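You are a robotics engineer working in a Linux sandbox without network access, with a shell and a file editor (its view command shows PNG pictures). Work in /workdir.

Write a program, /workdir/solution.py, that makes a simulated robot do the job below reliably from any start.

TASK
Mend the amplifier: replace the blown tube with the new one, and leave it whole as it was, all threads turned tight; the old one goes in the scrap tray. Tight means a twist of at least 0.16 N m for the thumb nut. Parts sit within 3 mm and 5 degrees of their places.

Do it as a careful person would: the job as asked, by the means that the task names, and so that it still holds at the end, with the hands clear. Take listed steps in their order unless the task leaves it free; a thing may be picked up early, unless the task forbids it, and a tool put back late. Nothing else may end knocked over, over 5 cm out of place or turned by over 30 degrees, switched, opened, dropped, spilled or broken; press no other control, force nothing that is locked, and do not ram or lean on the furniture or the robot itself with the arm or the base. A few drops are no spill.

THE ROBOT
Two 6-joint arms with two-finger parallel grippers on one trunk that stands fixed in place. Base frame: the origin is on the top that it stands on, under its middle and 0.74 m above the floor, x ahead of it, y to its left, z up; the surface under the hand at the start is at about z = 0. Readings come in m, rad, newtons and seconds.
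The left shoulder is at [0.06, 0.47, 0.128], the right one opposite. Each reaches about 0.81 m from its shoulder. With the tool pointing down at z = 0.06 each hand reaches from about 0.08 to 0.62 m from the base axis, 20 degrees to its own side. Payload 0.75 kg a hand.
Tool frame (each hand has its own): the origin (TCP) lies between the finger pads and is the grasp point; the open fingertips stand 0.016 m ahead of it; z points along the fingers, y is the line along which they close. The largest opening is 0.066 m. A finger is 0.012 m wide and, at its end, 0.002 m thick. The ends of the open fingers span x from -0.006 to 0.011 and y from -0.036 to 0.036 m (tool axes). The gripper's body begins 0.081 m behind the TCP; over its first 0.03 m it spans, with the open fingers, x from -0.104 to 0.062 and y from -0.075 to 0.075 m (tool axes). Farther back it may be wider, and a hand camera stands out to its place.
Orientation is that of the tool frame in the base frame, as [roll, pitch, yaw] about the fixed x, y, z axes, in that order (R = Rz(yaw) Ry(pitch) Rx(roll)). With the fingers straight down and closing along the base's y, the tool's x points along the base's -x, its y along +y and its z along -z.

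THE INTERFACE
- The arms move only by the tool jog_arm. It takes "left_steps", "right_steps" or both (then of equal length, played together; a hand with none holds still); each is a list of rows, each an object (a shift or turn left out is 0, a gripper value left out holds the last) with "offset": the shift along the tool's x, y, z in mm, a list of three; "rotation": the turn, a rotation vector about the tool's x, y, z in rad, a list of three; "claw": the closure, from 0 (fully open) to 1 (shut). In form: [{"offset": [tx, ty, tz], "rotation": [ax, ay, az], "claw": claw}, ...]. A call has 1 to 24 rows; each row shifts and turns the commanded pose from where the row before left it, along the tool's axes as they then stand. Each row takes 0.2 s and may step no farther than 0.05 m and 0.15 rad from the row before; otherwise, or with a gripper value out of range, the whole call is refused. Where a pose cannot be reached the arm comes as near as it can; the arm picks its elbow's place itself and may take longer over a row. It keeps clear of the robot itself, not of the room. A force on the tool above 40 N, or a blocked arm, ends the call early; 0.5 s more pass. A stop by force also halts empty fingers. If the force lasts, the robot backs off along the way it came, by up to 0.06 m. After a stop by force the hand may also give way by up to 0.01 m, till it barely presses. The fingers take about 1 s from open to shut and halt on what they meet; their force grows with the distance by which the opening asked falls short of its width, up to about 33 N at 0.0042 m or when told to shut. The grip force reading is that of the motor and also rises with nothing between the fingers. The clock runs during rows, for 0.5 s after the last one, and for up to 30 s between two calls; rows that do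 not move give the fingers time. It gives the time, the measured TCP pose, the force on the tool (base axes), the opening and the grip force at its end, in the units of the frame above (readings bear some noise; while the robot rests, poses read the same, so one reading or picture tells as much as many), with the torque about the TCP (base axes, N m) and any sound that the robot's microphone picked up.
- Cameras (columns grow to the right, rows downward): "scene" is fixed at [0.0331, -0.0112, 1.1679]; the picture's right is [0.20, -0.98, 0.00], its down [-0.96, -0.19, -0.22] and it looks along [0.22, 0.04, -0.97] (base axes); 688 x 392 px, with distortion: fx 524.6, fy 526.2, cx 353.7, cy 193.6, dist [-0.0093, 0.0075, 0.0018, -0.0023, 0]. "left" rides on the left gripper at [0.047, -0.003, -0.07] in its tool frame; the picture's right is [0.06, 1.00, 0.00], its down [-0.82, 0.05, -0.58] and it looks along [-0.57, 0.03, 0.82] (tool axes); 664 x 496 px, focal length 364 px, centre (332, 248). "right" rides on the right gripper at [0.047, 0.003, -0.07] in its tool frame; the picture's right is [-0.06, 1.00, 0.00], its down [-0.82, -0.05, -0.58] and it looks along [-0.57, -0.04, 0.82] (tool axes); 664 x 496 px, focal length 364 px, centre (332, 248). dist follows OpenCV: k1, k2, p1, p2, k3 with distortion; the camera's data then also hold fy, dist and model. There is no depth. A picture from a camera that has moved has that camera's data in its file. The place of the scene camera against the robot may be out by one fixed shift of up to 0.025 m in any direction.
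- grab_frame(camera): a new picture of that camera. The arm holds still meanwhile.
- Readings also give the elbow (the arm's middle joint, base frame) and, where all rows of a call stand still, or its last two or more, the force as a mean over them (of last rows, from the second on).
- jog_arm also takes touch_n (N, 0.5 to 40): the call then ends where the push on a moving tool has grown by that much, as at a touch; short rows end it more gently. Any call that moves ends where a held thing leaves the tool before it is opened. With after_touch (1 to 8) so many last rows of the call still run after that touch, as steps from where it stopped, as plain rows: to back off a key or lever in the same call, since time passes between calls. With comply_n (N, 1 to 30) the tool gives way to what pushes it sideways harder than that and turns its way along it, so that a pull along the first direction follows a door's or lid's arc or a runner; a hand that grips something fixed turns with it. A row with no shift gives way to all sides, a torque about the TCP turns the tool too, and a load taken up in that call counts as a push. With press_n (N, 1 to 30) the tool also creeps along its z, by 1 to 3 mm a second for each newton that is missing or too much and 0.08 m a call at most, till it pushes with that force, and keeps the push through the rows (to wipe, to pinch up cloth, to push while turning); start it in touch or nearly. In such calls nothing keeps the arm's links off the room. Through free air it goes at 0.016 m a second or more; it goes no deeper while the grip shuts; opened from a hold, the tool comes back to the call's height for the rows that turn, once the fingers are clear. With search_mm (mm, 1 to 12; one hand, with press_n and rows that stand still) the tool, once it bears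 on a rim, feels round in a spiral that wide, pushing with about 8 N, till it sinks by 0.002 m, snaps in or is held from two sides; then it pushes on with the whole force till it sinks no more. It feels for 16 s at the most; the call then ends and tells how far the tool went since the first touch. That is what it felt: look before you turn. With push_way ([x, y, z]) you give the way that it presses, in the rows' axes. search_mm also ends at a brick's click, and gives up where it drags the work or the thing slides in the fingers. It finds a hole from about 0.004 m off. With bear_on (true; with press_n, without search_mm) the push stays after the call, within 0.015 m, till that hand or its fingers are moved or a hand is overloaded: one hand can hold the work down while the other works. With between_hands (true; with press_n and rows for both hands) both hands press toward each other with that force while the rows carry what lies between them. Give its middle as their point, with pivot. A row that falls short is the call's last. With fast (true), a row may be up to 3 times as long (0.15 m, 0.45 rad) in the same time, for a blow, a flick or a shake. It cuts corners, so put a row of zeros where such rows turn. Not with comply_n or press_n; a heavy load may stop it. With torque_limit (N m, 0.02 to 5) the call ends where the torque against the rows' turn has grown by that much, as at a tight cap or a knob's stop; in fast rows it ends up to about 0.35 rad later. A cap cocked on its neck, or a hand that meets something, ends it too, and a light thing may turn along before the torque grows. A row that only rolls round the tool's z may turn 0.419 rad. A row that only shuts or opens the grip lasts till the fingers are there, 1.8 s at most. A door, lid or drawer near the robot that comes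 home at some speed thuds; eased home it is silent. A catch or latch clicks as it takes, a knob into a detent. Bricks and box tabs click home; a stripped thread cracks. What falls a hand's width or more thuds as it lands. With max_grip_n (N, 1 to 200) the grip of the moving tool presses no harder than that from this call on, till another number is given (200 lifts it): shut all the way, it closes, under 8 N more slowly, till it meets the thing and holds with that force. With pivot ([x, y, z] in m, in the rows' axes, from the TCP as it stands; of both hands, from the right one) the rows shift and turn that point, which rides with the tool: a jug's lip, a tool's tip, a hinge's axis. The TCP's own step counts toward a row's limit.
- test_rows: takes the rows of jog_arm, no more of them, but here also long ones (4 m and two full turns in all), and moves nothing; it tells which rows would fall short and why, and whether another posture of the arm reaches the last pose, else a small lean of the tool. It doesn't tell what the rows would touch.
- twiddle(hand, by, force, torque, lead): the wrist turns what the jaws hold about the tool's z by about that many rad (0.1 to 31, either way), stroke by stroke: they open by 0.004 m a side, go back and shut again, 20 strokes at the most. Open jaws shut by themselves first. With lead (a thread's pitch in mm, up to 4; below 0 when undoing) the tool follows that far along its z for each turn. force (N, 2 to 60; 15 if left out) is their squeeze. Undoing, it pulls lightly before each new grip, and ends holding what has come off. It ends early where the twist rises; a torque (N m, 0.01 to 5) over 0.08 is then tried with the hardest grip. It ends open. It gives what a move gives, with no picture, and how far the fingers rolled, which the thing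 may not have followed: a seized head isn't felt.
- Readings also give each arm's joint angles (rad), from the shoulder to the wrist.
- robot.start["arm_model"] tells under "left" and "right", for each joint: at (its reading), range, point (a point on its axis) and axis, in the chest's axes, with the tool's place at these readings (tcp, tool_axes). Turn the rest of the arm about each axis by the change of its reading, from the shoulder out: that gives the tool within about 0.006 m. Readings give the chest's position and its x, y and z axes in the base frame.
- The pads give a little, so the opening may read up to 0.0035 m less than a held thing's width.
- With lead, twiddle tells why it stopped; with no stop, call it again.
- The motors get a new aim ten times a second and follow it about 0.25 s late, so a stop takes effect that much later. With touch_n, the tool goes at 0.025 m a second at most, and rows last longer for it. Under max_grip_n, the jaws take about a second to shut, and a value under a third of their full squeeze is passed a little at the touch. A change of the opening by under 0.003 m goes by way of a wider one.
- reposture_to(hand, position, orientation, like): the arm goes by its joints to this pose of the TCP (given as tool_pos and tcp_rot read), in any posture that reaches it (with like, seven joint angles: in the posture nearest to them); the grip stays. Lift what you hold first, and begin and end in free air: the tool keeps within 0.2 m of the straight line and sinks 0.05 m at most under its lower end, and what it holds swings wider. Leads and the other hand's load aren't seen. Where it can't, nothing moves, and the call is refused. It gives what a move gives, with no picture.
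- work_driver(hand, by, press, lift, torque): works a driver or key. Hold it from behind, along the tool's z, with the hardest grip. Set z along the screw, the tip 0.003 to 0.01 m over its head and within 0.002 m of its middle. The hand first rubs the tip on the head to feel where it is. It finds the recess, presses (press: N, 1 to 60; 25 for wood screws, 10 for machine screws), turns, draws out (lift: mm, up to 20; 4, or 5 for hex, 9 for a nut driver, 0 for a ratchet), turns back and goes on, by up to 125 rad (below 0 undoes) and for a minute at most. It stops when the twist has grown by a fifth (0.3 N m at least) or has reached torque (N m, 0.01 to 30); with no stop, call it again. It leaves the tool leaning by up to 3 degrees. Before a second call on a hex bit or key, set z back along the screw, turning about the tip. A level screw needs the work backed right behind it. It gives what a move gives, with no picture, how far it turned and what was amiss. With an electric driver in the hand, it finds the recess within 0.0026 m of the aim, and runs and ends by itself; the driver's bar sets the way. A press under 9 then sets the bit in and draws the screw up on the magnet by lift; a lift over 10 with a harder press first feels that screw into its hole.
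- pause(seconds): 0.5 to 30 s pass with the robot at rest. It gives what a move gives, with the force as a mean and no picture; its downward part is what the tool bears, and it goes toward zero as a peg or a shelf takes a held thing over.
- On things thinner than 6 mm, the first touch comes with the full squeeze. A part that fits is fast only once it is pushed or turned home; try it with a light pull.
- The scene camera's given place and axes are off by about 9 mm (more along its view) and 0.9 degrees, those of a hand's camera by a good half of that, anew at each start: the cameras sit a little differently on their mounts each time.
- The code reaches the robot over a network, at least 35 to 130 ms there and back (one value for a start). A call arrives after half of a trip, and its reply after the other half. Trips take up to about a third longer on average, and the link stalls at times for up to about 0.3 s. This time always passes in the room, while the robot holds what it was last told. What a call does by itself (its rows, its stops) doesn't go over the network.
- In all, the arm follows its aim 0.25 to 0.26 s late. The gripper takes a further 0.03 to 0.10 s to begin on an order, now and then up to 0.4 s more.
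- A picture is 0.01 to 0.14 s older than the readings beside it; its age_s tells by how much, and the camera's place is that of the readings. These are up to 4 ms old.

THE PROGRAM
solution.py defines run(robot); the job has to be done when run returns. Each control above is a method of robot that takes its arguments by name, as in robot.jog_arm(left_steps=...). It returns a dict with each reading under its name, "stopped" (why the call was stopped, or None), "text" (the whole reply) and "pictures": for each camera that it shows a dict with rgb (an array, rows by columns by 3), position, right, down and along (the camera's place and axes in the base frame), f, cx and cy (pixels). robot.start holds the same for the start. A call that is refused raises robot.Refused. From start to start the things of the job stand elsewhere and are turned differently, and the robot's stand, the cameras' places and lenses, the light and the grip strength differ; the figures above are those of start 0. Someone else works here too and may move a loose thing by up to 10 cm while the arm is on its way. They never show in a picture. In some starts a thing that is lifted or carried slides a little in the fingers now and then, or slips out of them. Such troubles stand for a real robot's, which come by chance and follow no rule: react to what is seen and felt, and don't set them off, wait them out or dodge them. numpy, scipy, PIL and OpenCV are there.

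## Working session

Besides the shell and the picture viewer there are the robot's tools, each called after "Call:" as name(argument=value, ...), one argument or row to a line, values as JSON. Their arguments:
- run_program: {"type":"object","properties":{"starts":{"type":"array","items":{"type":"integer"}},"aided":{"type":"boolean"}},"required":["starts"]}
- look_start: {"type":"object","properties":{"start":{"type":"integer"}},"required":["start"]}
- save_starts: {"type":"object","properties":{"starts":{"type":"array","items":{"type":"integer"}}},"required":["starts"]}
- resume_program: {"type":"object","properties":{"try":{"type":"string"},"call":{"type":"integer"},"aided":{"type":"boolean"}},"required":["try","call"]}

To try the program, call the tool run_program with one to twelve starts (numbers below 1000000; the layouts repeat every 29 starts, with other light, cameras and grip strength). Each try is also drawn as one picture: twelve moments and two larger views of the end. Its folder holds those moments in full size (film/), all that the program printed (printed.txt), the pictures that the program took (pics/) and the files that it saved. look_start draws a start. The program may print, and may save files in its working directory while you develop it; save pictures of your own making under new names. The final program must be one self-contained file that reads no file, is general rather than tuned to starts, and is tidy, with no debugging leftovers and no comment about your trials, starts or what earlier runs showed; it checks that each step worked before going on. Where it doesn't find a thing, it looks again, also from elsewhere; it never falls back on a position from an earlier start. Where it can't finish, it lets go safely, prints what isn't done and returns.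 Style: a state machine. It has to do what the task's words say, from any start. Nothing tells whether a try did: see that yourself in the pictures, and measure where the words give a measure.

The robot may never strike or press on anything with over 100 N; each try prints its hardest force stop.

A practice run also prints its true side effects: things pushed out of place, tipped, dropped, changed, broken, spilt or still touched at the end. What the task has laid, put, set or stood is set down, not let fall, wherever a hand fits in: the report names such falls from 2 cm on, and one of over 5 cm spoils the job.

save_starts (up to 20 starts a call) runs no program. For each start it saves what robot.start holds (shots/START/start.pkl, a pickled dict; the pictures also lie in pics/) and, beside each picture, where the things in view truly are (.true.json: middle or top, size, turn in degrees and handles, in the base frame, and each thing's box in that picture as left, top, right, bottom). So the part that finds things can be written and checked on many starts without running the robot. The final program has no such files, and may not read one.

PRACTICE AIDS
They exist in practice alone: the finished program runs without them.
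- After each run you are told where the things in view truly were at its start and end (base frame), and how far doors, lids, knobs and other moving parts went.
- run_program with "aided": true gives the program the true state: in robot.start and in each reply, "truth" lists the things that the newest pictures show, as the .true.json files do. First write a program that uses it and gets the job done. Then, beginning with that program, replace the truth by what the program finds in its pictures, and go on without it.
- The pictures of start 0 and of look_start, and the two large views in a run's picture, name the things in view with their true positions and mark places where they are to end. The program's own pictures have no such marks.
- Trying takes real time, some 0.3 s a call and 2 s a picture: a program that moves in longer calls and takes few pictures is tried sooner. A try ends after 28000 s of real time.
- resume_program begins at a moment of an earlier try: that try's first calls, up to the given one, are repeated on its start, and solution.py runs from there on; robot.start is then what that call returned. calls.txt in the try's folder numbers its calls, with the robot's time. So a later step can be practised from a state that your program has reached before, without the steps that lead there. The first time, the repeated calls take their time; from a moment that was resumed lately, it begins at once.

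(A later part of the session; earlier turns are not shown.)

```bash
cd /workdir && cat src/30_vision.py
```

```text
# ---------------------------------------------------------------- vision

SHINY = ('glass', 'mirror')


def sample(image, pixels):
    pixels = pixels.astype(np.float32)
    return cv2.remap(image, pixels[..., 0], pixels[..., 1], cv2.INTER_LINEAR, borderMode=cv2.BORDER_REPLICATE)


def paint_hull(mask, pixels, margin):
    hull = cv2.convexHull(pixels.clip(-9000, 9000).round().astype(np.int32))
    cv2.fillConvexPoly(mask, hull, 1)
    cv2.polylines(mask, [hull], True, 1, max(1, 2 * margin))


class View:
    """A picture, its colour classes (0 to 1 a pixel) and its camera."""

    def __init__(self, picture):
        rgb, self.focal = np.ascontiguousarray(picture['rgb']), picture['f']
        self.centre = np.array([picture['cx'], picture['cy']]) - 0.5
        self.size = np.array(rgb.shape[1::-1])
        if 'dist' in picture:
            lens = np.array([[self.focal, 0, self.centre[0]], [0, picture['fy'], self.centre[1]], [0, 0, 1]])
            plain = lens.copy()
            plain[1, 1] = self.focal
            rgb = cv2.undistort(rgb, lens, np.array(picture['dist'], float), None, plain)
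        axes = np.c_[picture['right'], picture['down'], picture['along']]
        self.pose = frame(Rotation.from_matrix(axes).as_matrix(), picture['position'])
        self.image = cv2.GaussianBlur(rgb.astype(np.float32), (0, 0), 0.8)
        self.hidden, self.exact = np.zeros(rgb.shape[:2], np.uint8), False
        self.maps = self.classify()
        self.grain = self.edge_ways()

    def edge_ways(self):
        """For each pixel, the cosine and sine of twice its edge's angle; zeros where there is no edge."""
        shade = np.log(self.image + 12)
        gx, gy = (cv2.Sobel(shade, -1, *order, scale=1 / 8) for order in ((1, 0), (0, 1)))
        strength = (gx * gx + gy * gy).sum(2, keepdims=True) + 0.04 ** 2
        return cv2.GaussianBlur(np.dstack([(gx * gx - gy * gy).sum(2), (2 * gx * gy).sum(2)]) / strength, (0, 0), 1)

    def hues(self):
        r, g, b = np.moveaxis(self.image + 6, 2, 0)
        return np.log(r / g), np.log(g / b), self.image.max(2)

    def balance(self):
        """Even out colour cast and brightness by the green table."""
        warm, gold, value = self.hues()
        table = self.image[(warm < 0) & (gold - warm > 0.3) & (value > 60)]
        if len(table) > 0.01 * value.size:
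            self.image *= (TABLE_RGB / np.percentile(table, 70, axis=0)).clip(0.7, 1.4).astype(np.float32)

    def classify(self):
        glare = ramp(self.image[..., 0], 215, 240)
        self.balance()
        warm, gold, value = self.hues()
        green = ramp(gold - warm, 0.17, 0.33) * ramp(warm, -0.02, -0.1) * ramp(value, 22, 40)
        red = ramp(warm - gold, 0.1, 0.32) * ramp(gold, 0.4, 0.22)
        yellow = ramp(gold, 0.4, 0.7) * ramp(warm, -0.1, 0) * ramp(warm, 0.65, 0.5)
        grey = np.clip(1 - green - red - yellow, 0, 1)
        return dict(green=green, red=red, yellow=yellow, black=ramp(value, 70, 45),
                    dark=grey * ramp(value, 125, 95), light=grey * ramp(value, 95, 125), grey=grey,
                    brass=np.maximum(ramp(gold, 0.4, 0.7) * ramp(warm, -0.15, -0.05), glare),
                    crimson=ramp(warm - 1.5 * gold, 0.3, 0.6),
                    wood=ramp(abs(gold - 0.47), 0.25, 0.15) * ramp(abs(warm - 0.2), 0.22, 0.13) * ramp(value, 60, 90),
                    mirror=0.3 * grey, glass=0.4 * ramp(abs(warm) + abs(gold), 0.6, 0.2),
                    white=grey * ramp(value, 110, 140) * ramp(warm + gold, 0.35, 0.25))

    def pixels(self, points):
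        """Pixels of points that are given in the camera's frame."""
        return points[..., :2] / np.maximum(points[..., 2:], 1e-3) * self.focal + self.centre

    def project(self, points):
        return self.pixels(apply(inv(self.pose), points))

    def shows(self, pixels, margin=4):
        inside = ((pixels > margin) & (pixels < self.size - 1 - margin)).all(-1)
        column, row = np.moveaxis(np.clip(pixels, 0, self.size - 1).astype(int), -1, 0)
        return inside & (self.hidden[row, column] < 0.5)

    def share(self, points):
        return self.shows(self.project(points)).mean()

    def on_plane(self, pixel, height):
        ray = self.pose[:3, :3] @ np.r_[(pixel - self.centre) / self.focal, 1]
        return self.pose[:3, 3] + ray * (height - self.pose[2, 3]) / min(ray[2], -1e-3)

    def cover(self, solids, margin):
        """The part of the picture that these solids cover."""
        mask, back = np.zeros_like(self.hidden), inv(self.pose)
        for solid in solids:
            seen = apply(back, solid.points)
            if seen[:, 2].min() > 0:
                paint_hull(mask, self.pixels(seen), margin)
        return mask

    def outline(self, camera, solids, others=(), keep=None):
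        """Visible outline points, normals and colours; camera is the pose in the solids' frame."""
        eye = camera[:3, 3]
        gaps = [np.clip(0.25 * s.size / norm(s.middle - eye), 2 / self.focal, 6 / self.focal) for s in solids]
        parts = [(*s.outline(eye, gaps[k]), k) for k, s in enumerate(solids) if s.colour]
        points, normals = (np.vstack([part[i] for part in parts]) for i in (0, 1))
        owner = np.concatenate([np.full(len(part[0]), part[2]) for part in parts])
        colours = np.array([s.colour or '' for s in solids])[owner]
        seen = apply(inv(camera), points)
        good = (seen[:, 2] > 0.01) & self.shows(self.pixels(seen))
        if keep:
            good &= keep(points)
        aside = normals * seen[:, 2:] * 3 / self.focal
        near, rays = eye + (points - eye) * 0.985, unit(points - eye)
        for k, solid in enumerate([*solids, *others]):
            way = solid.middle - eye
            i = np.flatnonzero(good & (owner != k) & (way @ way - (rays @ way) ** 2 < (solid.size + 0.008) ** 2))
            if len(i):
                alike = (colours[i] == solid.colour) | (solid.colour is None)
                good[i] = ~(solid.blocks(eye, near[i] - aside[i]) | solid.blocks(eye, near[i] + aside[i])
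                            | alike & solid.blocks(eye, points[i] + aside[i], 9))
        return points[good], normals[good], colours[good]

    def merits(self, solids, pose, shifts, others=()):
        """How well the colours end at the solids' outline for each shift, summed; and its length."""
        camera = inv(pose) @ self.pose
        points, normals, colours = self.outline(camera, solids, placed(others, inv(pose)))
        if not len(points):
            return np.zeros(len(shifts)), 0
        moved = self.project(apply(pose, points)[:, None] + shifts)
        return self.drops(moved, unit((normals @ camera[:3, :3])[:, :2]), colours, 2.5).sum(0), len(points)

    def drops(self, pixels, ways, colours, band):
        """By how much each row's colour falls off across its pixels."""
        inner, outer = (self.classes_at(pixels + ways[:, None] * side, colours) for side in (-band, band))
        return inner - outer + self.glints(pixels, ways, colours)

    def glints(self, pixels, ways, colours):
        """Glass has no colour of its own: for its rows, any edge that runs the right way counts."""
        found, glass = np.zeros(pixels.shape[:2], np.float32), np.isin(colours, SHINY)
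        if glass.any():
            x, y = ways[glass].T
            found[glass] = 0.7 * (sample(self.grain, pixels[glass]) * np.c_[x * x - y * y, 2 * x * y][:, None]).sum(2)
        return found

    def classes_at(self, pixels, colours):
        """Each row of pixels looked up in the map of that row's colour."""
        found = np.zeros(pixels.shape[:2], np.float32)
        for colour in set(colours):
            found[colours == colour] = sample(self.maps[colour], pixels[colours == colour])
        return found

    def find_edges(self, pixels, ways, colours, reach):
        """How far along ways each colour ends, in pixels, and whether it does so within reach."""
        across = ways[:, None, ::-1] * [1, -1]

        def shades_along(line):
            return sum(sample(self.image, line + across * a) for a in (-1.5, 0, 1.5)) / 3

        def fall(values, half):
            kernel = np.r_[np.ones(half), 0, -np.ones(half)].astype(np.float32) / half
            return cv2.filter2D(values, -1, kernel[None])[:, 4:-4]

        steps = np.arange(-reach - 4, reach + 5.0)
        line, steps = pixels[:, None] + ways[:, None] * steps[:, None], steps[4:-4]
        sharpness = norm(fall(np.log(shades_along(line) + 12), 2), axis=2)
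        drop = fall(self.classes_at(line, colours), 4) + 0.8 * sharpness / (sharpness + 0.25)
        drop += self.glints(line[:, 4:-4], ways, colours) - 0.2 * np.isin(colours, SHINY)[:, None]
        best = (drop - 0.25 * abs(steps) / reach).argmax(1)
        offset = steps[best]
        for _ in range(2):
            shades = shades_along(pixels[:, None] + ways[:, None] * (offset[:, None] + np.arange(-3, 3.1, 0.5))[..., None])
            outer = shades[:, -2:].mean(1, keepdims=True)
            change = shades[:, :2].mean(1, keepdims=True) - outer
            contrast = (change ** 2).sum(2) + 1e-6
            offset = offset + 6.5 * ((((shades - outer) * change).sum(2) / contrast).clip(0, 1).mean(1) - 0.5)
        plain = contrast[:, 0] > np.clip(0.25 * shades.mean((1, 2)), 5, 10) ** 2
        return offset, plain & (drop[np.arange(len(best)), best] > 0.5)


class Fit:
    """Fits unknowns x (prior: zero mean, covariance cov) so that outlines meet the pictures' edges.

    camera(view, x) is the camera's pose in the frame of the solids.  The results are x, cov,
    count (outline points that lie on an edge) and score (their share).
    """

    def __init__(self, views, solids, camera, cov, others=(), keep=None, tries=3):
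        self.views, self.solids, self.camera, self.others, self.keep = views, solids, camera, others, keep
        values, vectors = np.linalg.eigh(cov)
        self.root = vectors * np.sqrt(values.clip(0))
        results = [self.refine(start) for start in self.starts(tries)]
        self.score, self.count, white, information = max(results, key=lambda r: r[0] - 0.002 * r[2] @ r[2])
        self.x, self.cov = self.root @ white, self.root @ inv(information) @ self.root.T

    def linearise(self, view, white):
        """Outline pixels, their normals and colours, and how they move with the whitened unknowns."""
        x = self.root @ white
        camera = self.camera(view, x)
        back = inv(camera)
        moves = np.array([back @ self.camera(view, x + 1e-5 * e) for e in np.eye(len(x))])
        moves = np.c_[moves[:, 2, 1], moves[:, 0, 2], moves[:, 1, 0], moves[:, :3, 3]].T / 1e-5 @ self.root
        points, normals, colours = view.outline(camera, self.solids, self.others, self.keep)
        seen = apply(back, points)
        flow = -np.cross(moves[:3].T, seen[:, None]) - moves[3:].T
        depth = seen[:, None, 2:]
        flow = (flow[..., :2] - flow[..., 2:] * seen[:, None, :2] / depth) * view.focal / depth
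        return view.pixels(seen), unit((normals @ camera[:3, :3])[:, :2]), colours, flow

    def starts(self, tries):
        """The most promising of many draws from the prior."""
        draws = np.random.default_rng(0).normal(0, 1.2, (2500, self.root.shape[1]))
        draws[0] = 0
        merit, widest = -0.002 * (draws ** 2).sum(1) * 6 / draws.shape[1], 0.0
        for view in self.views:
            pixels, ways, colours, flow = self.linearise(view, draws[0])
            if len(pixels):
                spread = math.sqrt((flow ** 2).sum((1, 2)).mean() / 2)
                widest = max(widest, spread)
                moved = pixels[:, None] + np.einsum('kn,pnc->pkc', draws, flow, optimize=True)
                for band in (2, np.clip(spread / 3, 3, 9)):
                    merit += view.drops(moved, ways, colours, band).mean(0) / len(self.views)
        return draws[:1] if widest < 2 else draws[np.argsort(-merit)[:tries]]

    def refine(self, white):
        for reach in (10, 7, 4, 3, 3):
            offsets, slopes, total = [np.zeros(0)], [np.zeros((0, len(white)))], 0
            for view in self.views:
                pixels, ways, colours, flow = self.linearise(view, white)
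                total += len(pixels)
                if len(pixels):
                    offset, found = view.find_edges(pixels, ways, colours, reach)
                    offsets.append(offset[found])
                    slopes.append((flow * ways[:, None]).sum(2)[found])
            misses, slopes = np.concatenate(offsets), np.vstack(slopes)
            scale = max(1.0, reach / 2.5)
            for _ in range(4):
                weight = 0.5 / (1 + (misses / scale) ** 2) ** 2 / scale ** 2
                information = slopes.T @ (slopes * weight[:, None]) + np.eye(len(white))
                change = np.linalg.solve(information, slopes.T @ (weight * misses) - white)
                white, misses = white + change, misses - slopes @ change
        count = int((abs(misses) < 1.5).sum())
        return count / max(total, 10), count, white, information


def fit_thing(views, solids, guess, turns, shifts, others=(), axes=None, tries=3):
    """Fit a pose.  turns (degrees) and shifts (mm) are the guess's spreads, upright or in these axes.

    The last view's camera is taken as it is; the others may be a little off.
    """
    axes = frame(None, guess[:3, 3]) if axes is None else axes
    rest = inv(axes) @ guess
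    spread = np.r_[np.multiply(turns, DEG), np.multiply(shifts, MM), np.full(3 * len(views) - 3, 1.2 * MM)]

    def camera(view, x):
        slips = np.r_[x[6:], 0, 0, 0].reshape(-1, 3)
        return inv(axes @ step_pose(x[:6]) @ rest) @ shifted(view.pose, slips[views.index(view)])

    fit = Fit(views, solids, camera, np.diag(spread ** 2), placed(others, inv(guess)), tries=tries)
    fit.pose = axes @ step_pose(fit.x[:6]) @ rest
    fit.merit = merits(views, solids, fit.pose, np.zeros((1, 3)), others)[0]
    return fit


def merits(views, solids, pose, shifts, others=()):
    sums, lengths = zip(*(view.merits(solids, pose, shifts, others) for view in views))
    return sum(sums) / (sum(lengths) + 8)


def blobs(mask, least):
    """(area, middle) of the mask's patches, the largest first."""
    _, _, stats, middles = cv2.connectedComponentsWithStats(mask.astype(np.uint8))
    order = np.argsort(-stats[1:, 4]) + 1
    return [(stats[k, 4], middles[k]) for k in order if stats[k, 4] >= least]


def table_grid(xs, ys, pitch, height=0.0):
    x, y = np.meshgrid(np.arange(*xs, pitch), np.arange(*ys, pitch), indexing='ij')
    return np.stack([x, y, np.full_like(x, height)], -1)


def amplifier_guesses(view, solids):
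    """Poses in which the amplifier fits a picture, the best first."""
    spots = table_grid((0, 0.65), (-0.6, 0.6), 0.008, DECK).reshape(-1, 3)
    spots = spots[view.shows(view.project(spots))]
    if len(spots) < 10:
        return []
    spread = 0.06 * view.focal / np.median(norm(spots - view.pose[:3, 3], axis=1))
    redness = sample(cv2.GaussianBlur(view.maps['crimson'], (0, 0), spread), view.project(spots)[None])[0]
    spots = spots[np.argsort(-redness)[:1500]]
    guesses = []
    for yaw in circle(48):
        pose = flat_pose(*(spots[0] - 0.04 * level(yaw))[:2], yaw)
        merit = merits([view], solids, pose, spots - spots[0])
        guesses.append((merit.max(), shifted(pose, spots[merit.argmax()] - spots[0])))
    guesses.sort(key=lambda guess: -guess[0])
    fits = [fit_thing([view], solids, pose, (2, 2, 4), (8, 8, 6), tries=1) for _, pose in guesses[:5]]
    return [fit.pose for fit in sorted(fits, key=lambda fit: -fit.count) if fit.score > 0.45 and fit.count > 45]
```

```bash
cd /workdir && cat src/40_arm.py
```

```text
# ---------------------------------------------------------------- arms

LIGHT, FIRM, HARD = 10, 20, 200     # grip limits in N


class Calibration:
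    """A Kalman filter over the amplifier's place, the arms' joint errors and the cameras' errors."""

    OFFSET, SLACK, MOUNT = slice(0, 6), slice(6, 12), slice(12, 18)
    SLACK_SPREAD = np.array([0.15, 0.1, 0.1, 0.25, 0.25, 0.25]) * DEG
    DRIFT = np.array([0.05, 0.15, 0.2, 0.3, 0.3, 0.1]) * DEG

    def __init__(self):
        arm = np.r_[np.full(6, 2 * DEG), self.SLACK_SPREAD, np.full(3, 0.35 * DEG), 4 * MM, 4 * MM, 8 * MM]
        scene = np.r_[np.full(3, 0.7 * DEG), 8 * MM, 8 * MM, 16 * MM]
        self.x = np.zeros(45)
        self.cov = np.diag(np.r_[np.zeros(3), arm, arm, scene] ** 2)
        self.index = dict(left=np.arange(3, 21), right=np.arange(21, 39), scene=np.arange(39, 45))

    @property
    def amplifier(self):
        return flat_pose(*self.x[:3])

    def set_amplifier(self, pose, spread):
        self.x[:3] = *pose[:2, 3], bearing(pose[:3, 0])
        self.cov[:3, :3] += np.diag([spread, spread, 3 * spread]) ** 2

    def age(self, side, travel):
        """Let the joint errors wander over this much joint travel."""
        slack, offset = self.index[side][self.SLACK], self.index[side][self.OFFSET]
        kept = np.exp(-0.1 - abs(travel) / 0.03)
        self.x[slack] *= kept
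        self.cov[slack] *= kept[:, None]
        self.cov[:, slack] *= kept
        self.cov[slack, slack] += self.SLACK_SPREAD ** 2 * (1 - kept ** 2)
        self.cov[offset, offset] += self.DRIFT ** 2 * min(norm(travel[:5]), 1.5)

    def update(self, view, solids, camera, least_score, **options):
        fit = Fit([view], solids, lambda _, x: camera(self.x + x), self.cov, **options)
        good = fit.score >= least_score and fit.count >= 20
        if good:
            self.x, self.cov = self.x + fit.x, fit.cov
        return good


class Lag:
    """Learns how far each joint trails its command: by a sag, and by friction along its way."""

    FRICTION = np.array([2.5, 7.5, 6.5, 3.0, 3.5, 2.5]) * 1e-3

    def __init__(self):
        self.x = np.c_[np.zeros(6), self.FRICTION]
        self.cov = np.array([np.diag([5e-3, 0.4 * friction]) ** 2 for friction in self.FRICTION])

    def lead(self, way):
        return self.x[:, 0] + self.x[:, 1] * way

    def doubt(self, spread):
        self.cov[:, 0, 0] += spread ** 2

    def learn(self, way, travel, lag):
        self.doubt(1e-3 + 0.02 * min(norm(travel), 0.4))
        for k in np.flatnonzero(abs(way) == 1):
            slope = np.array([1, way[k]])
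            noise = 1.2e-3 + 0.02 * min(norm(travel), 0.3)
            gain = self.cov[k] @ slope / (slope @ self.cov[k] @ slope + noise ** 2)
            self.x[k] += gain * np.clip(lag[k] - slope @ self.x[k], -0.025, 0.025)
            self.cov[k] -= np.outer(gain, slope @ self.cov[k])
        self.x = self.x.clip([-0.07, 0], [0.07, 0.03])


class Arm:
    """One arm: its kinematics, its moves and its camera."""

    UPPER, ELBOW_SET, FOREARM, HAND = 0.3, 0.05955, 0.3, 0.1997
    LOWEST = np.array([-3.05, -1.81, 0.5, -3.05, 0.1, -3.05])
    PASSABLE = np.array([-3.05, -1.81, 0.38, -3.05, 0.1, -3.05])
    HIGHEST = np.array([3.05, 1.22, 3.1, 3.05, 2.199, 3.05])
    WIDEST = 66 * MM

    def __init__(self, robot, side, calibration):
        self.robot, self.side, self.calibration = robot, side, calibration
        start = robot.start
        self.shoulder = np.add(start['chest position'], start['arm_model'][side]['point'][1]).round(3)
        self.foot = FOOT.moved(frame(None, self.shoulder * [1, 1, 0]))
        mirror = 1 if side == 'left' else -1
        axes = [[0.06 * mirror, -0.8165, -0.5742], [0.9982, 0.049 * mirror, 0.0345 * mirror], [0, -0.5752, 0.818]]
        self.stated_mount = frame(Rotation.from_matrix(axes).as_matrix(), (0.0473, -0.003 * mirror, -0.069))
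        self.signs = np.array([-mirror, 1, 1, -mirror, 1, -mirror])
        self.sounds = ''
        self.note(start)
        self.aim = self.joints.copy()
        self.lag = Lag()
        self.joints_at_picture = self.joints
        self.held = None

    # ---- kinematics

    def forward(self, q):
        base = turn(UP * q[0])
        upper, fore = base @ turn([0, q[1], 0]), base @ turn([0, q[1] + q[2], 0])
        tool = fore @ turn(UP * q[3]) @ turn([0, q[4], 0]) @ turn(UP * q[5])
        wrist = self.shoulder + upper @ [self.ELBOW_SET, 0, self.UPPER] + fore[:, 2] * self.FOREARM
        return frame(tool, wrist + tool[:, 2] * self.HAND)

    def links(self, q):
        """Where the shoulder, the elbow and the wrist are."""
        elbow = self.shoulder + turn(UP * q[0]) @ turn([0, q[1], 0]) @ [self.ELBOW_SET, 0, self.UPPER]
        return np.array([self.shoulder, elbow, apply(self.forward(q), (0, 0, -self.HAND))])

    def solids(self, pose=None):
        """The whole arm as it stands, or with the hand at a pose."""
        pose = self.pose if pose is None else pose
        shoulder, elbow, wrist = self.links(self.inverse(pose)) / MM
        return (placed(GRIPPER + finger_solids(self.width, None, whole=True), pose)
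                + [self.foot, rod(shoulder, elbow, 55), rod(elbow, wrist, 40)])

    def own_room(self, pose, points):
        """How far points of the hand stay from where the robot, going by its readings, guards itself."""
        q = self.inverse(pose) - self.offsets()
        points, (shoulder, elbow, _) = apply(self.forward(q), points), self.links(q)
        upper = norm(points[:, None] - np.linspace(shoulder, elbow, 9), axis=2).min() - 0.07
        return min(upper, self.foot.distance(points).min() - 0.015, *(s.distance(points).min() for s in TRUNK))

    def inverse(self, pose):
        """Joint angles, elbow up; out of reach the elbow comes out straight."""
        wrist = pose[:3, 3] - self.HAND * pose[:3, 2] - self.shoulder
        out, span, upper = norm(wrist[:2]), norm(wrist), math.hypot(self.UPPER, self.ELBOW_SET)
        bend = math.acos(np.clip((upper ** 2 + span ** 2 - self.FOREARM ** 2) / (2 * upper * span), -1, 1))
        lift = math.atan2(out, wrist[2]) - bend
        fore = math.atan2(out - upper * math.sin(lift), wrist[2] - upper * math.cos(lift))
        lift -= math.atan2(self.ELBOW_SET, self.UPPER)
        m = (turn(UP * bearing(wrist)) @ turn([0, fore, 0])).T @ pose[:3, :3]
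        return np.array([bearing(wrist), lift, fore - lift, math.atan2(m[1, 2], m[0, 2]),
                         math.acos(np.clip(m[2, 2], -1, 1)), math.atan2(m[2, 1], -m[2, 0])])

    def errors(self, x=None):
        return (self.calibration.x if x is None else x)[self.calibration.index[self.side]]

    def offsets(self, x=None):
        return self.errors(x)[Calibration.OFFSET] + self.errors(x)[Calibration.SLACK]

    def mount(self, x=None):
        return self.stated_mount @ step_pose(self.errors(x)[Calibration.MOUNT])

    @property
    def pose(self):
        return self.forward(self.joints + self.offsets())

    def leeway(self, pose, lowest=LOWEST):
        """How far, in rad, the nearest joint is from its limit; below zero out of reach."""
        q = self.inverse(pose) - self.offsets()
        return min((q - lowest).min(), (self.HIGHEST - q).min())

    def outward(self, pose):
        return (pose[:3, 3] - self.shoulder) * [1, 1, 0]

    def drawn_in(self, pose, reach):
        """The pose, brought within this reach of the arm's base."""
        out = self.outward(pose)
        return shifted(pose, unit(out) * min(reach - norm(out), 0))

    def leaned(self, pose):
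        """The pose, with the fingers leaned away from the shoulder as far as its reach needs."""
        axis = np.cross(unit(self.outward(pose)), UP)
        for lean in np.arange(0, 60) * DEG:
            result = swung(pose, axis * lean, pose[:3, 3])
            q = self.inverse(result) - self.offsets()
            if q[2] > self.LOWEST[2] and q[4] < self.HIGHEST[4] - 0.03:
                return result
        return pose

    # ---- moves

    def note(self, reply):
        self.reply = reply
        self.joints = np.delete(reply[f'{self.side}_joint angles'], 2) * self.signs
        self.width = reply[f'{self.side}_width']
        self.force = np.array(reply[f'{self.side}_force'])
        self.torque = np.array(reply[f'{self.side}_ft_torque'])
        self.sounds += str(reply.get('heard', ''))

    @property
    def twist(self):
        """The torque against tightening: the lesser of those about the vertical and the tool's axis."""
        return min(self.torque @ UP, -self.torque @ self.pose[:3, 2])

    def lose_aim(self):
        """The robot has changed the commanded pose by itself: take it to be where the arm is."""
        self.aim = self.joints.copy()
        self.lag.x[:, 0] = 0
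        self.lag.doubt(0.01)

    def play(self, rows, may_stop=False, **options):
        """Play rows.  A stop is a trouble unless it is awaited, and so is an emptied hand."""
        for first in range(0, len(rows), 24):
            self.note(self.robot.jog_arm(**{f'{self.side}_steps': rows[first:first + 24]}, **options))
            short = 'out of reach' in self.reply['text']
            if short or self.reply['stopped'] or 'press_n' in options:
                self.lose_aim()
            if self.held and self.width < 0.4 * self.held.WIDTH:
                thing = self.held
                thing.hand_to(None)
                thing.sure = False
                raise Trouble(f'the {thing.name} left the fingers')
            if self.reply['stopped'] and not may_stop:
                raise Trouble(f'the {self.side} hand was stopped: {self.reply["stopped"]}')
            if short:
                raise Trouble(f'the {self.side} arm could not follow its way')

    def between(self, first, last, pace, spin=0.14):
        """Poses on the straight way between two sets of joint angles; the wrist rolls as it must."""
        ends = []
        for q in (first, last):
            pose = self.forward(q)
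            lean, heading = split(pose, -UP)
            ends.append(np.r_[pose[:3, 3], lean, q[0] - q[5] + wrap(heading - q[0] + q[5])])
        change = ends[1] - ends[0]
        count = max(1, math.ceil(norm(change[:3]) / pace), math.ceil((norm(change[3:6]) + abs(change[6])) / spin))
        return [frame(turn(s[3:6]), s[:3]) @ hand_pose((0, 0, 0), s[6]) for s in np.linspace(*ends, count + 1)]

    def rows_to(self, aim, pace=0.035):
        way, self.aim = self.between(self.aim, aim, pace), aim
        steps = [pose_step(inv(a) @ b) for a, b in zip(way, way[1:])]
        return [dict(offset=(s[3:] / MM).tolist(), rotation=s[:3].tolist()) for s in steps]

    def roll_rows(self, angle, spin=0.418):
        count = max(1, math.ceil(abs(angle) / spin))
        self.aim = self.aim + [0, 0, 0, 0, 0, angle]
        return [dict(rotation=[0.0, 0.0, float(angle / count)])] * count

    def move(self, pose, pace=0.035, free=True, **options):
        """Go straight to a pose, leading each joint by its lag, which a free move also learns."""
        goal = self.inverse(pose) - self.offsets()
        if norm(self.forward(goal + self.offsets()) - pose) > 1 * MM:
            raise Trouble(f'the {self.side} hand cannot reach {pose[:3, 3].round(3)}')
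        travel = goal - self.joints
        way = np.sign(travel) * (abs(travel) > 1.0e-3)
        ahead = goal + self.lag.lead(way)
        self.play(self.rows_to(ahead, pace) + [{}] + self.rows_to(goal + self.lag.lead(0.3 * way)), **options)
        if free:
            if norm(self.force) > 16 and norm(self.miss(pose)) > 3 * MM:
                self.relax()
                raise Trouble(f'the {self.side} hand has met something')
            self.lag.learn(way, travel, ahead - self.joints)

    def miss(self, pose, point=(0, 0, 0)):
        """From where a point of the tool is to where it would be at this pose."""
        return apply(pose, point) - apply(self.pose, point)

    def settle(self, pose, within=0.8 * MM, point=(0, 0, 0), tries=4):
        """Move slowly in free air till a point of the tool is in place; heights count half."""
        for _ in range(tries):
            self.move(pose, 0.012)
            if norm(self.miss(pose, point) * [1, 1, 0.5]) < within:
                break

    def relax(self):
        """Stop pushing on whatever the hand touches."""
        self.play(self.rows_to(self.joints + self.lag.lead(0)))

    def lower(self, pose, depth):
        """Go down from a pose in small steps till something bears the hand."""
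        for down in np.arange(2.5 * MM, depth, 2.5 * MM):
            before, goal = self.pose[2, 3], raised(pose, -down)
            self.move(goal, 4 * MM, free=False)
            if self.miss(goal)[2] < -2 * MM and before - self.pose[2, 3] < 1.5 * MM and self.force[2] > 3:
                break
        self.relax()

    def press(self, force, **options):
        self.play([{}] * 8, may_stop=True, press_n=force, push_way=(-self.pose[2, :3]).tolist(), **options)

    def rise(self, height, pace=0.015):
        self.move(self.leaned(raised(self.pose, height)), pace)

    def opening(self, width):
        return dict(claw=float(np.clip(1 - width / self.WIDEST, 0, 1)))

    def open(self, width=WIDEST):
        if self.held:
            self.held.hand_to(None)
        self.play([self.opening(width)])

    def grip(self):
        self.play([dict(claw=1.0), {}], max_grip_n=HARD)

    def stroke(self, back, angle, squeeze, **options):
        """Open a little, roll back, shut on the nut and roll it by an angle."""
        rows = [self.opening(Nut.OPENING)] + self.roll_rows(back) + [{}, dict(claw=1.0)] + self.roll_rows(angle)
        self.play(rows, max_grip_n=squeeze, **options)

    # ---- camera

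    def view_of(self, picture):
        view = View(picture)
        self.calibration.age(self.side, self.joints - self.joints_at_picture)
        self.joints_at_picture = self.joints
        view.pose = self.pose @ self.mount()
        return view

    def see_fingers(self, view):
        """Learn the camera's place on the hand from the fingers' outlines."""
        def keep(points):
            return points[:, 2] > np.where(points[:, 0] < 0, -22 * MM, -12 * MM)
        return self.calibration.update(view, finger_solids(self.width), self.mount, 0.65, keep=keep)
```

```bash
cd /workdir && cat src/50_things.py
```

```text
# ---------------------------------------------------------------- loose things

def tipped(angles, count):
    return [turn(level(way) * angle * DEG) for angle in angles for way in circle(count)]


def tilt_of(grasp):
    return math.atan2(-grasp[2, 0], -grasp[2, 2])


def heading_of(grasp):
    return wrap(bearing(grasp[:3, 1]) - math.pi / 2)


def crosswise(grasp):
    return grasp[2, 2] > -0.5


def lengthwise(grasp):
    return grasp[2, 2] < -math.cos(10 * DEG)


class Thing:
    """A loose thing.  Its pose is kept in the frame of the hand that holds it, else of the amplifier."""

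    COLOUR, LEAST_SCORE, SIGHT, REACH = 'grey', 0.5, 0.19, 0.53
    RESTS = [np.eye(3)]     # the turns in which it is sought
    TILTS = (0,)            # degrees at which it rests on a flat surface

    def __init__(self, name, solids, arm, seat=None, seated=True):
        self.name, self.solids, self.arm, self.seat = name, solids, arm, seat
        self.points = filling(solids)
        self.middle = (self.points.min(0) + self.points.max(0)) / 2
        self.local, self.sure = (seat, True) if seated else (None, False)
        self.holder, self.parked = None, False
        self.mishaps = 0    # since it last changed hands

    @property
    def parent(self):
        return self.holder.pose if self.holder else self.arm.calibration.amplifier

    @property
    def pose(self):
        return self.parent @ self.local

    @pose.setter
    def pose(self, pose):
        self.local = inv(self.parent) @ pose

    @property
    def centre(self):
        return apply(self.pose, self.middle)

    @property
    def upright(self):
        return self.pose[2, 2] > math.cos(10 * DEG)

    @property
    def gape(self):
        """How wide the fingers open for it: a fallen thing may lie in a narrow place."""
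        return self.OPENING if self.upright else min(self.OPENING, 38 * MM)

    def hand_to(self, arm):
        pose = self.pose
        if self.holder:
            self.holder.held = None
        self.holder, self.pose, self.mishaps = arm, pose, 0
        if arm:
            arm.held, self.local = self, self.centred()

    def centred(self):
        """Its pose in the hand, with its axis midway between the fingers."""
        axis, foot = self.local[:3, 2:].T
        return frame(turn(turn_between(axis, axis * [1, 0, 1])) @ self.local[:3, :3], foot * [1, 0, 1])

    def offset(self, goal):
        """How far the foot is beside, and how far above, a pose in the amplifier's frame."""
        foot = self.points[self.points[:, 2] < 1 * MM]
        gaps = apply(self.pose, foot) - apply(self.arm.calibration.amplifier @ goal, foot)
        return norm(gaps.mean(0)[:2]), gaps[:, 2].max()

    def near_seat(self, beside, above):
        return self.sure and self.upright and all(np.less(self.offset(self.seat), (beside, above)))

    def obstacle(self):
        return placed(self.solids, self.pose)

    def seat_for(self, grasp):
        """Its place in the amplifier if it can be fitted with this grasp, else None."""
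        return self.seat

    def askew(self, grasp):
        """Whether the fingers will turn it in some unknown way as they close."""
        return False

    def rest_for(self, grasp):
        """How it is put down with this grasp: upright if the hand can tilt so far, else by quarter turns."""
        tilt = tilt_of(grasp)
        left = tilt - np.sign(tilt) * math.pi / 2 * ((abs(tilt) + 30 * DEG) // (math.pi / 2))
        rotation = turn(level(heading_of(grasp) + math.pi / 2) * (tilt - np.clip(left, -43 * DEG, 52 * DEG)))
        return frame(rotation, -UP * (self.points @ rotation[2]).min())

    def settled(self, pose):
        """The pose with the tilt of a flat rest, and on the table if near it; None if it leans on something."""
        lean = turn_between(UP, pose[:3, 2])
        change = min((tilt * DEG - math.acos(np.clip(pose[2, 2], -1, 1)) for tilt in self.TILTS), key=abs)
        pose = swung(pose, unit(lean) * change, apply(pose, self.middle))
        gap = apply(pose, self.points)[:, 2].min()
        return raised(pose, -gap * (gap < 8 * MM)) if abs(change) < 10 * DEG else None

    def twins(self, pose):
        """Poses that are easily mistaken for this one."""
        return []

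    def resembles(self, view, pose):
        """Whether the colours inside the outline suit."""
        return True

    def study(self, views, moved):
        """Read from the pictures what its outline does not tell."""

    @staticmethod
    def headings(pose, steepest):
        """Headings, in a round thing's frame, with the slopes at which the fingers would close."""
        first = bearing(pose[2]) if abs(pose[2, 2]) < math.cos(5 * DEG) else 0.0
        slopes = [(heading, abs(pose[2, :3] @ level(heading + math.pi / 2))) for heading in first + circle(24)]
        return [(heading, slope) for heading, slope in slopes if slope < steepest]

    def grasps(self, pose):
        """Its holds with their costs, each raised till the fingertips clear what it lies on."""
        tips, floor, back = corners(finger_solids(self.gape)), apply(pose, self.points)[:, 2].min(), inv(pose)
        found = []
        for cost, hold in self.holds(pose):
            lift = max(floor + 3 * MM - apply(pose @ hold, tips)[:, 2].min(), 0)
            if lift < 9 * MM:
                found.append((cost, back @ drawn_up(pose @ hold, lift)))
        return found


class Nut(Thing):
    COLOUR, LEAST_SCORE, WIDTH, OPENING, ROOM, ENTRY = 'brass', 0.55, 23 * MM, 34 * MM, 7 * MM, 16 * MM
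    RESTS, TILTS = [np.eye(3)] + tipped((47, 90), 12) + tipped((180,), 1), (0, 47, 90, 180)
    HAND_TILTS = (15, 21, 0, -20, 35, 48, -42, 70, -70, 90, -90, 115, -115, 138, -132, 160, -160, 180)
    REACH = 0.57
    turns, tight = THREAD_TURNS, True
    heading, tilt, swing = 0.0, 15, math.pi / 2     # how the hand stands on it, and rolls to either side

    @property
    def seated(self):
        return self.near_seat(3.5 * MM, 9 * MM)

    @property
    def done(self):
        return self.tight

    @property
    def to_undo(self):
        """The turns that are left before the last, short stroke that frees it."""
        return self.turns + 1 / 8 - self.swing / math.tau

    @property
    def to_wind(self):
        """The turns that are left before it may meet the flange."""
        return THREAD_TURNS - 1 / 4 - self.turns

    def leave_to(self, arm):
        """Let the arm from across the cage turn it, in shorter strokes."""
        seat = arm.calibration.amplifier @ self.seat
        side = np.sign(arm.outward(seat) @ seat[:3, 1])
        self.arm, self.heading, self.tilt, self.swing = arm, side * math.pi / 4, 21, math.pi / 4

    @staticmethod
    def grasp(heading, tilt):
        """Near upright the nut lies on the wrist's axis, to be turned; else in the middle of the pads."""
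        return hand_pose((0, 0, 11.5 * MM), heading, tilt * DEG) @ frame(None, (-4.5 * MM * (abs(tilt) > 30), 0, -11 * MM))

    def stood(self, pose):
        """The upright pose that takes about the same room."""
        return frame(None, np.r_[apply(pose, self.middle)[:2], apply(pose, self.points)[:, 2].min()])

    def holds(self, pose):
        """By the rim, best so that it can be stood up; in need, any way round."""
        for (heading, _), tilt in itertools.product(self.headings(pose, 0.1), self.HAND_TILTS):
            grasp = self.grasp(heading, tilt)
            yield abs(tilt - self.tilt) / 20 + 6 * (1 - self.rest_for(grasp)[2, 2]), grasp
        for heading, tilt in itertools.product(circle(24), (15, 0, 30, -15, 45, -30)):
            grasp = inv(pose) @ self.stood(pose) @ self.grasp(heading, tilt)
            if self.askew(grasp):
                yield 40 + 2 * abs(grasp[2, 1]) + abs(tilt) / 30, grasp

    def askew(self, grasp):
        return abs(grasp[2, 1]) > 0.1

    def seat_for(self, grasp):
        suits = self.tilt - 9 < tilt_of(grasp) / DEG < 30 and not self.askew(grasp)
        return spun(self.seat, self.heading - heading_of(grasp)) if suits else None


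class Tube(Thing):
    LEAST_SCORE, WIDTH, OPENING, ROOM, ENTRY = 0.48, 29.5 * MM, 46 * MM, 35 * MM, 16 * MM
    RESTS, TILTS = [np.eye(3)] + tipped((30,), 12) + tipped((92,), 24), (0, 92)
    WHITENESS = (0, 0.28)   # of the dome
    marked = True           # whether the stripe's side is known

    @property
    def seated(self):
        return self.near_seat(4 * MM, 5 * MM)

    @property
    def done(self):
        return self.seated and self.marked and abs(split(self.local)[1]) < 3.5 * DEG

    @staticmethod
    def by_glass(heading, tilt=0):
        return hand_pose((0, 0, 60 * MM), heading, tilt * DEG) @ frame(None, (-2 * MM, 0, -6 * MM))

    @staticmethod
    def across(heading, tilt, height=21):
        return hand_pose((0, 0, height * MM), heading, tilt * DEG) @ frame(None, (-4 * MM, 0, -5 * MM))

    def holds(self, pose):
        """The best hold is along the glass, with the camera on the stripe's side; the next is across the base."""
        for heading, slope in self.headings(pose, 0.55):
            awkward = 20 * max(slope - 0.1, 0)
            yield awkward + 1.5 * abs(wrap(heading)), self.by_glass(heading)
            for tilt in (18, -18, 30, -30, 45, -45):
                yield awkward + 9 + abs(tilt) / 40, self.by_glass(heading, tilt)
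            for sign, tilt, height in itertools.product((1, -1), (90, 80, 105, 120), (21, 42, 62)):
                yield awkward + height / 3.5 + abs(tilt - 90) / 30, self.across(heading, sign * tilt, height)

    def second_grasps(self):
        """Grasps on the end that the holding hand leaves free, the best first."""
        if crosswise(inv(self.local)):
            return [self.by_glass(heading) for heading in sorted(circle(18), key=abs)]
        return [self.across(heading, tilt) for heading in sorted(circle(8), key=abs) for tilt in (-90, 90)]

    def seat_for(self, grasp):
        suits = self.marked and lengthwise(grasp) and abs(heading_of(grasp)) < 50 * DEG and grasp[2, 3] < 80 * MM
        return self.seat if suits else None

    def twins(self, pose):
        return [swung(pose, UP * math.pi, apply(pose, self.middle))] if abs(pose[2, 2]) < 0.2 else []

    def resembles(self, view, pose):
        dome = view.cover([self.solids[-1].moved(pose)], 0) > view.hidden
        return dome.sum() < 50 or self.WHITENESS[0] <= view.maps['white'][dome].mean() <= self.WHITENESS[1]

    def study(self, views, moved):
        """Turn the pose about its axis so that the red stripe is where the pictures show it."""
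        self.marked &= not moved
        angles = circle(180)
        normals = -np.array([level(a) for a in angles])
        points = normals[:, None] * 15.8 * MM + UP * np.array([18, 21, 24])[:, None] * MM
        for view in views:
            eye = apply(inv(self.pose), view.pose[:3, 3])
            pixels = view.project(apply(self.pose, points))
            sight = eye - points[:, 1]
            facing = ((unit(sight[:, :2]) * normals[:, :2]).sum(1) > 0.3) & ((unit(sight) * normals).sum(1) > 0.08)
            r, g, _ = np.moveaxis(sample(view.image, pixels).mean(1) + 10, 1, 0)
            red = np.log(r / g)
            ridge = (red - np.maximum(np.roll(red, 7), np.roll(red, -7))) * (facing & view.shows(pixels).all(1))
            if ridge.max() > 0.18 and norm(eye) < 0.35:
                weights = (ridge - ridge.max() / 2).clip(0) * (abs(wrap(angles - angles[ridge.argmax()])) < 0.2)
                self.pose, self.marked = spun(self.pose, bearing(-weights @ normals)), True


class BlownTube(Tube):
    WHITENESS = (0.18, 1)


class Cage(Thing):
    COLOUR, WIDTH, OPENING, ROOM, ENTRY = 'dark', 6.3 * MM, 36 * MM, 45 * MM, 16 * MM
    RESTS, SIGHT = [turn(UP * yaw / 2) for yaw in circle(18)], 0.3

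    @property
    def seated(self):
        return self.near_seat(3.5 * MM, 3.5 * MM)

    done = seated

    def offset(self, goal):
        holes = np.array([(0, STUD_Y, 0), (0, -STUD_Y, 0)])
        gaps = apply(self.pose, holes) - apply(self.arm.calibration.amplifier @ goal, holes)
        return norm(gaps[:, :2], axis=1).max(), gaps[:, 2].max()

    def holds(self, pose):
        yield 0, hand_pose((0, 0, 120.5 * MM), math.pi / 2)


class Block(Thing):
    """A thing that stands flat on the table and is never picked up."""

    COLOUR, RESTS = 'wood', Cage.RESTS

    def study(self, views, moved):
        self.pose = flat_pose(*self.pose[:2, 3], bearing(self.pose[:, 0]))


class Tray(Block):
    COLOUR, SIGHT = 'yellow', 0.26

    def obstacle(self):
        return placed(TRAY_WALLS, self.pose)

    def contains(self, thing):
        return (self.local is not None and thing.sure and not thing.holder
                and all(abs(apply(inv(self.pose), thing.centre)) < (0.055, 0.035, 0.052)))
```

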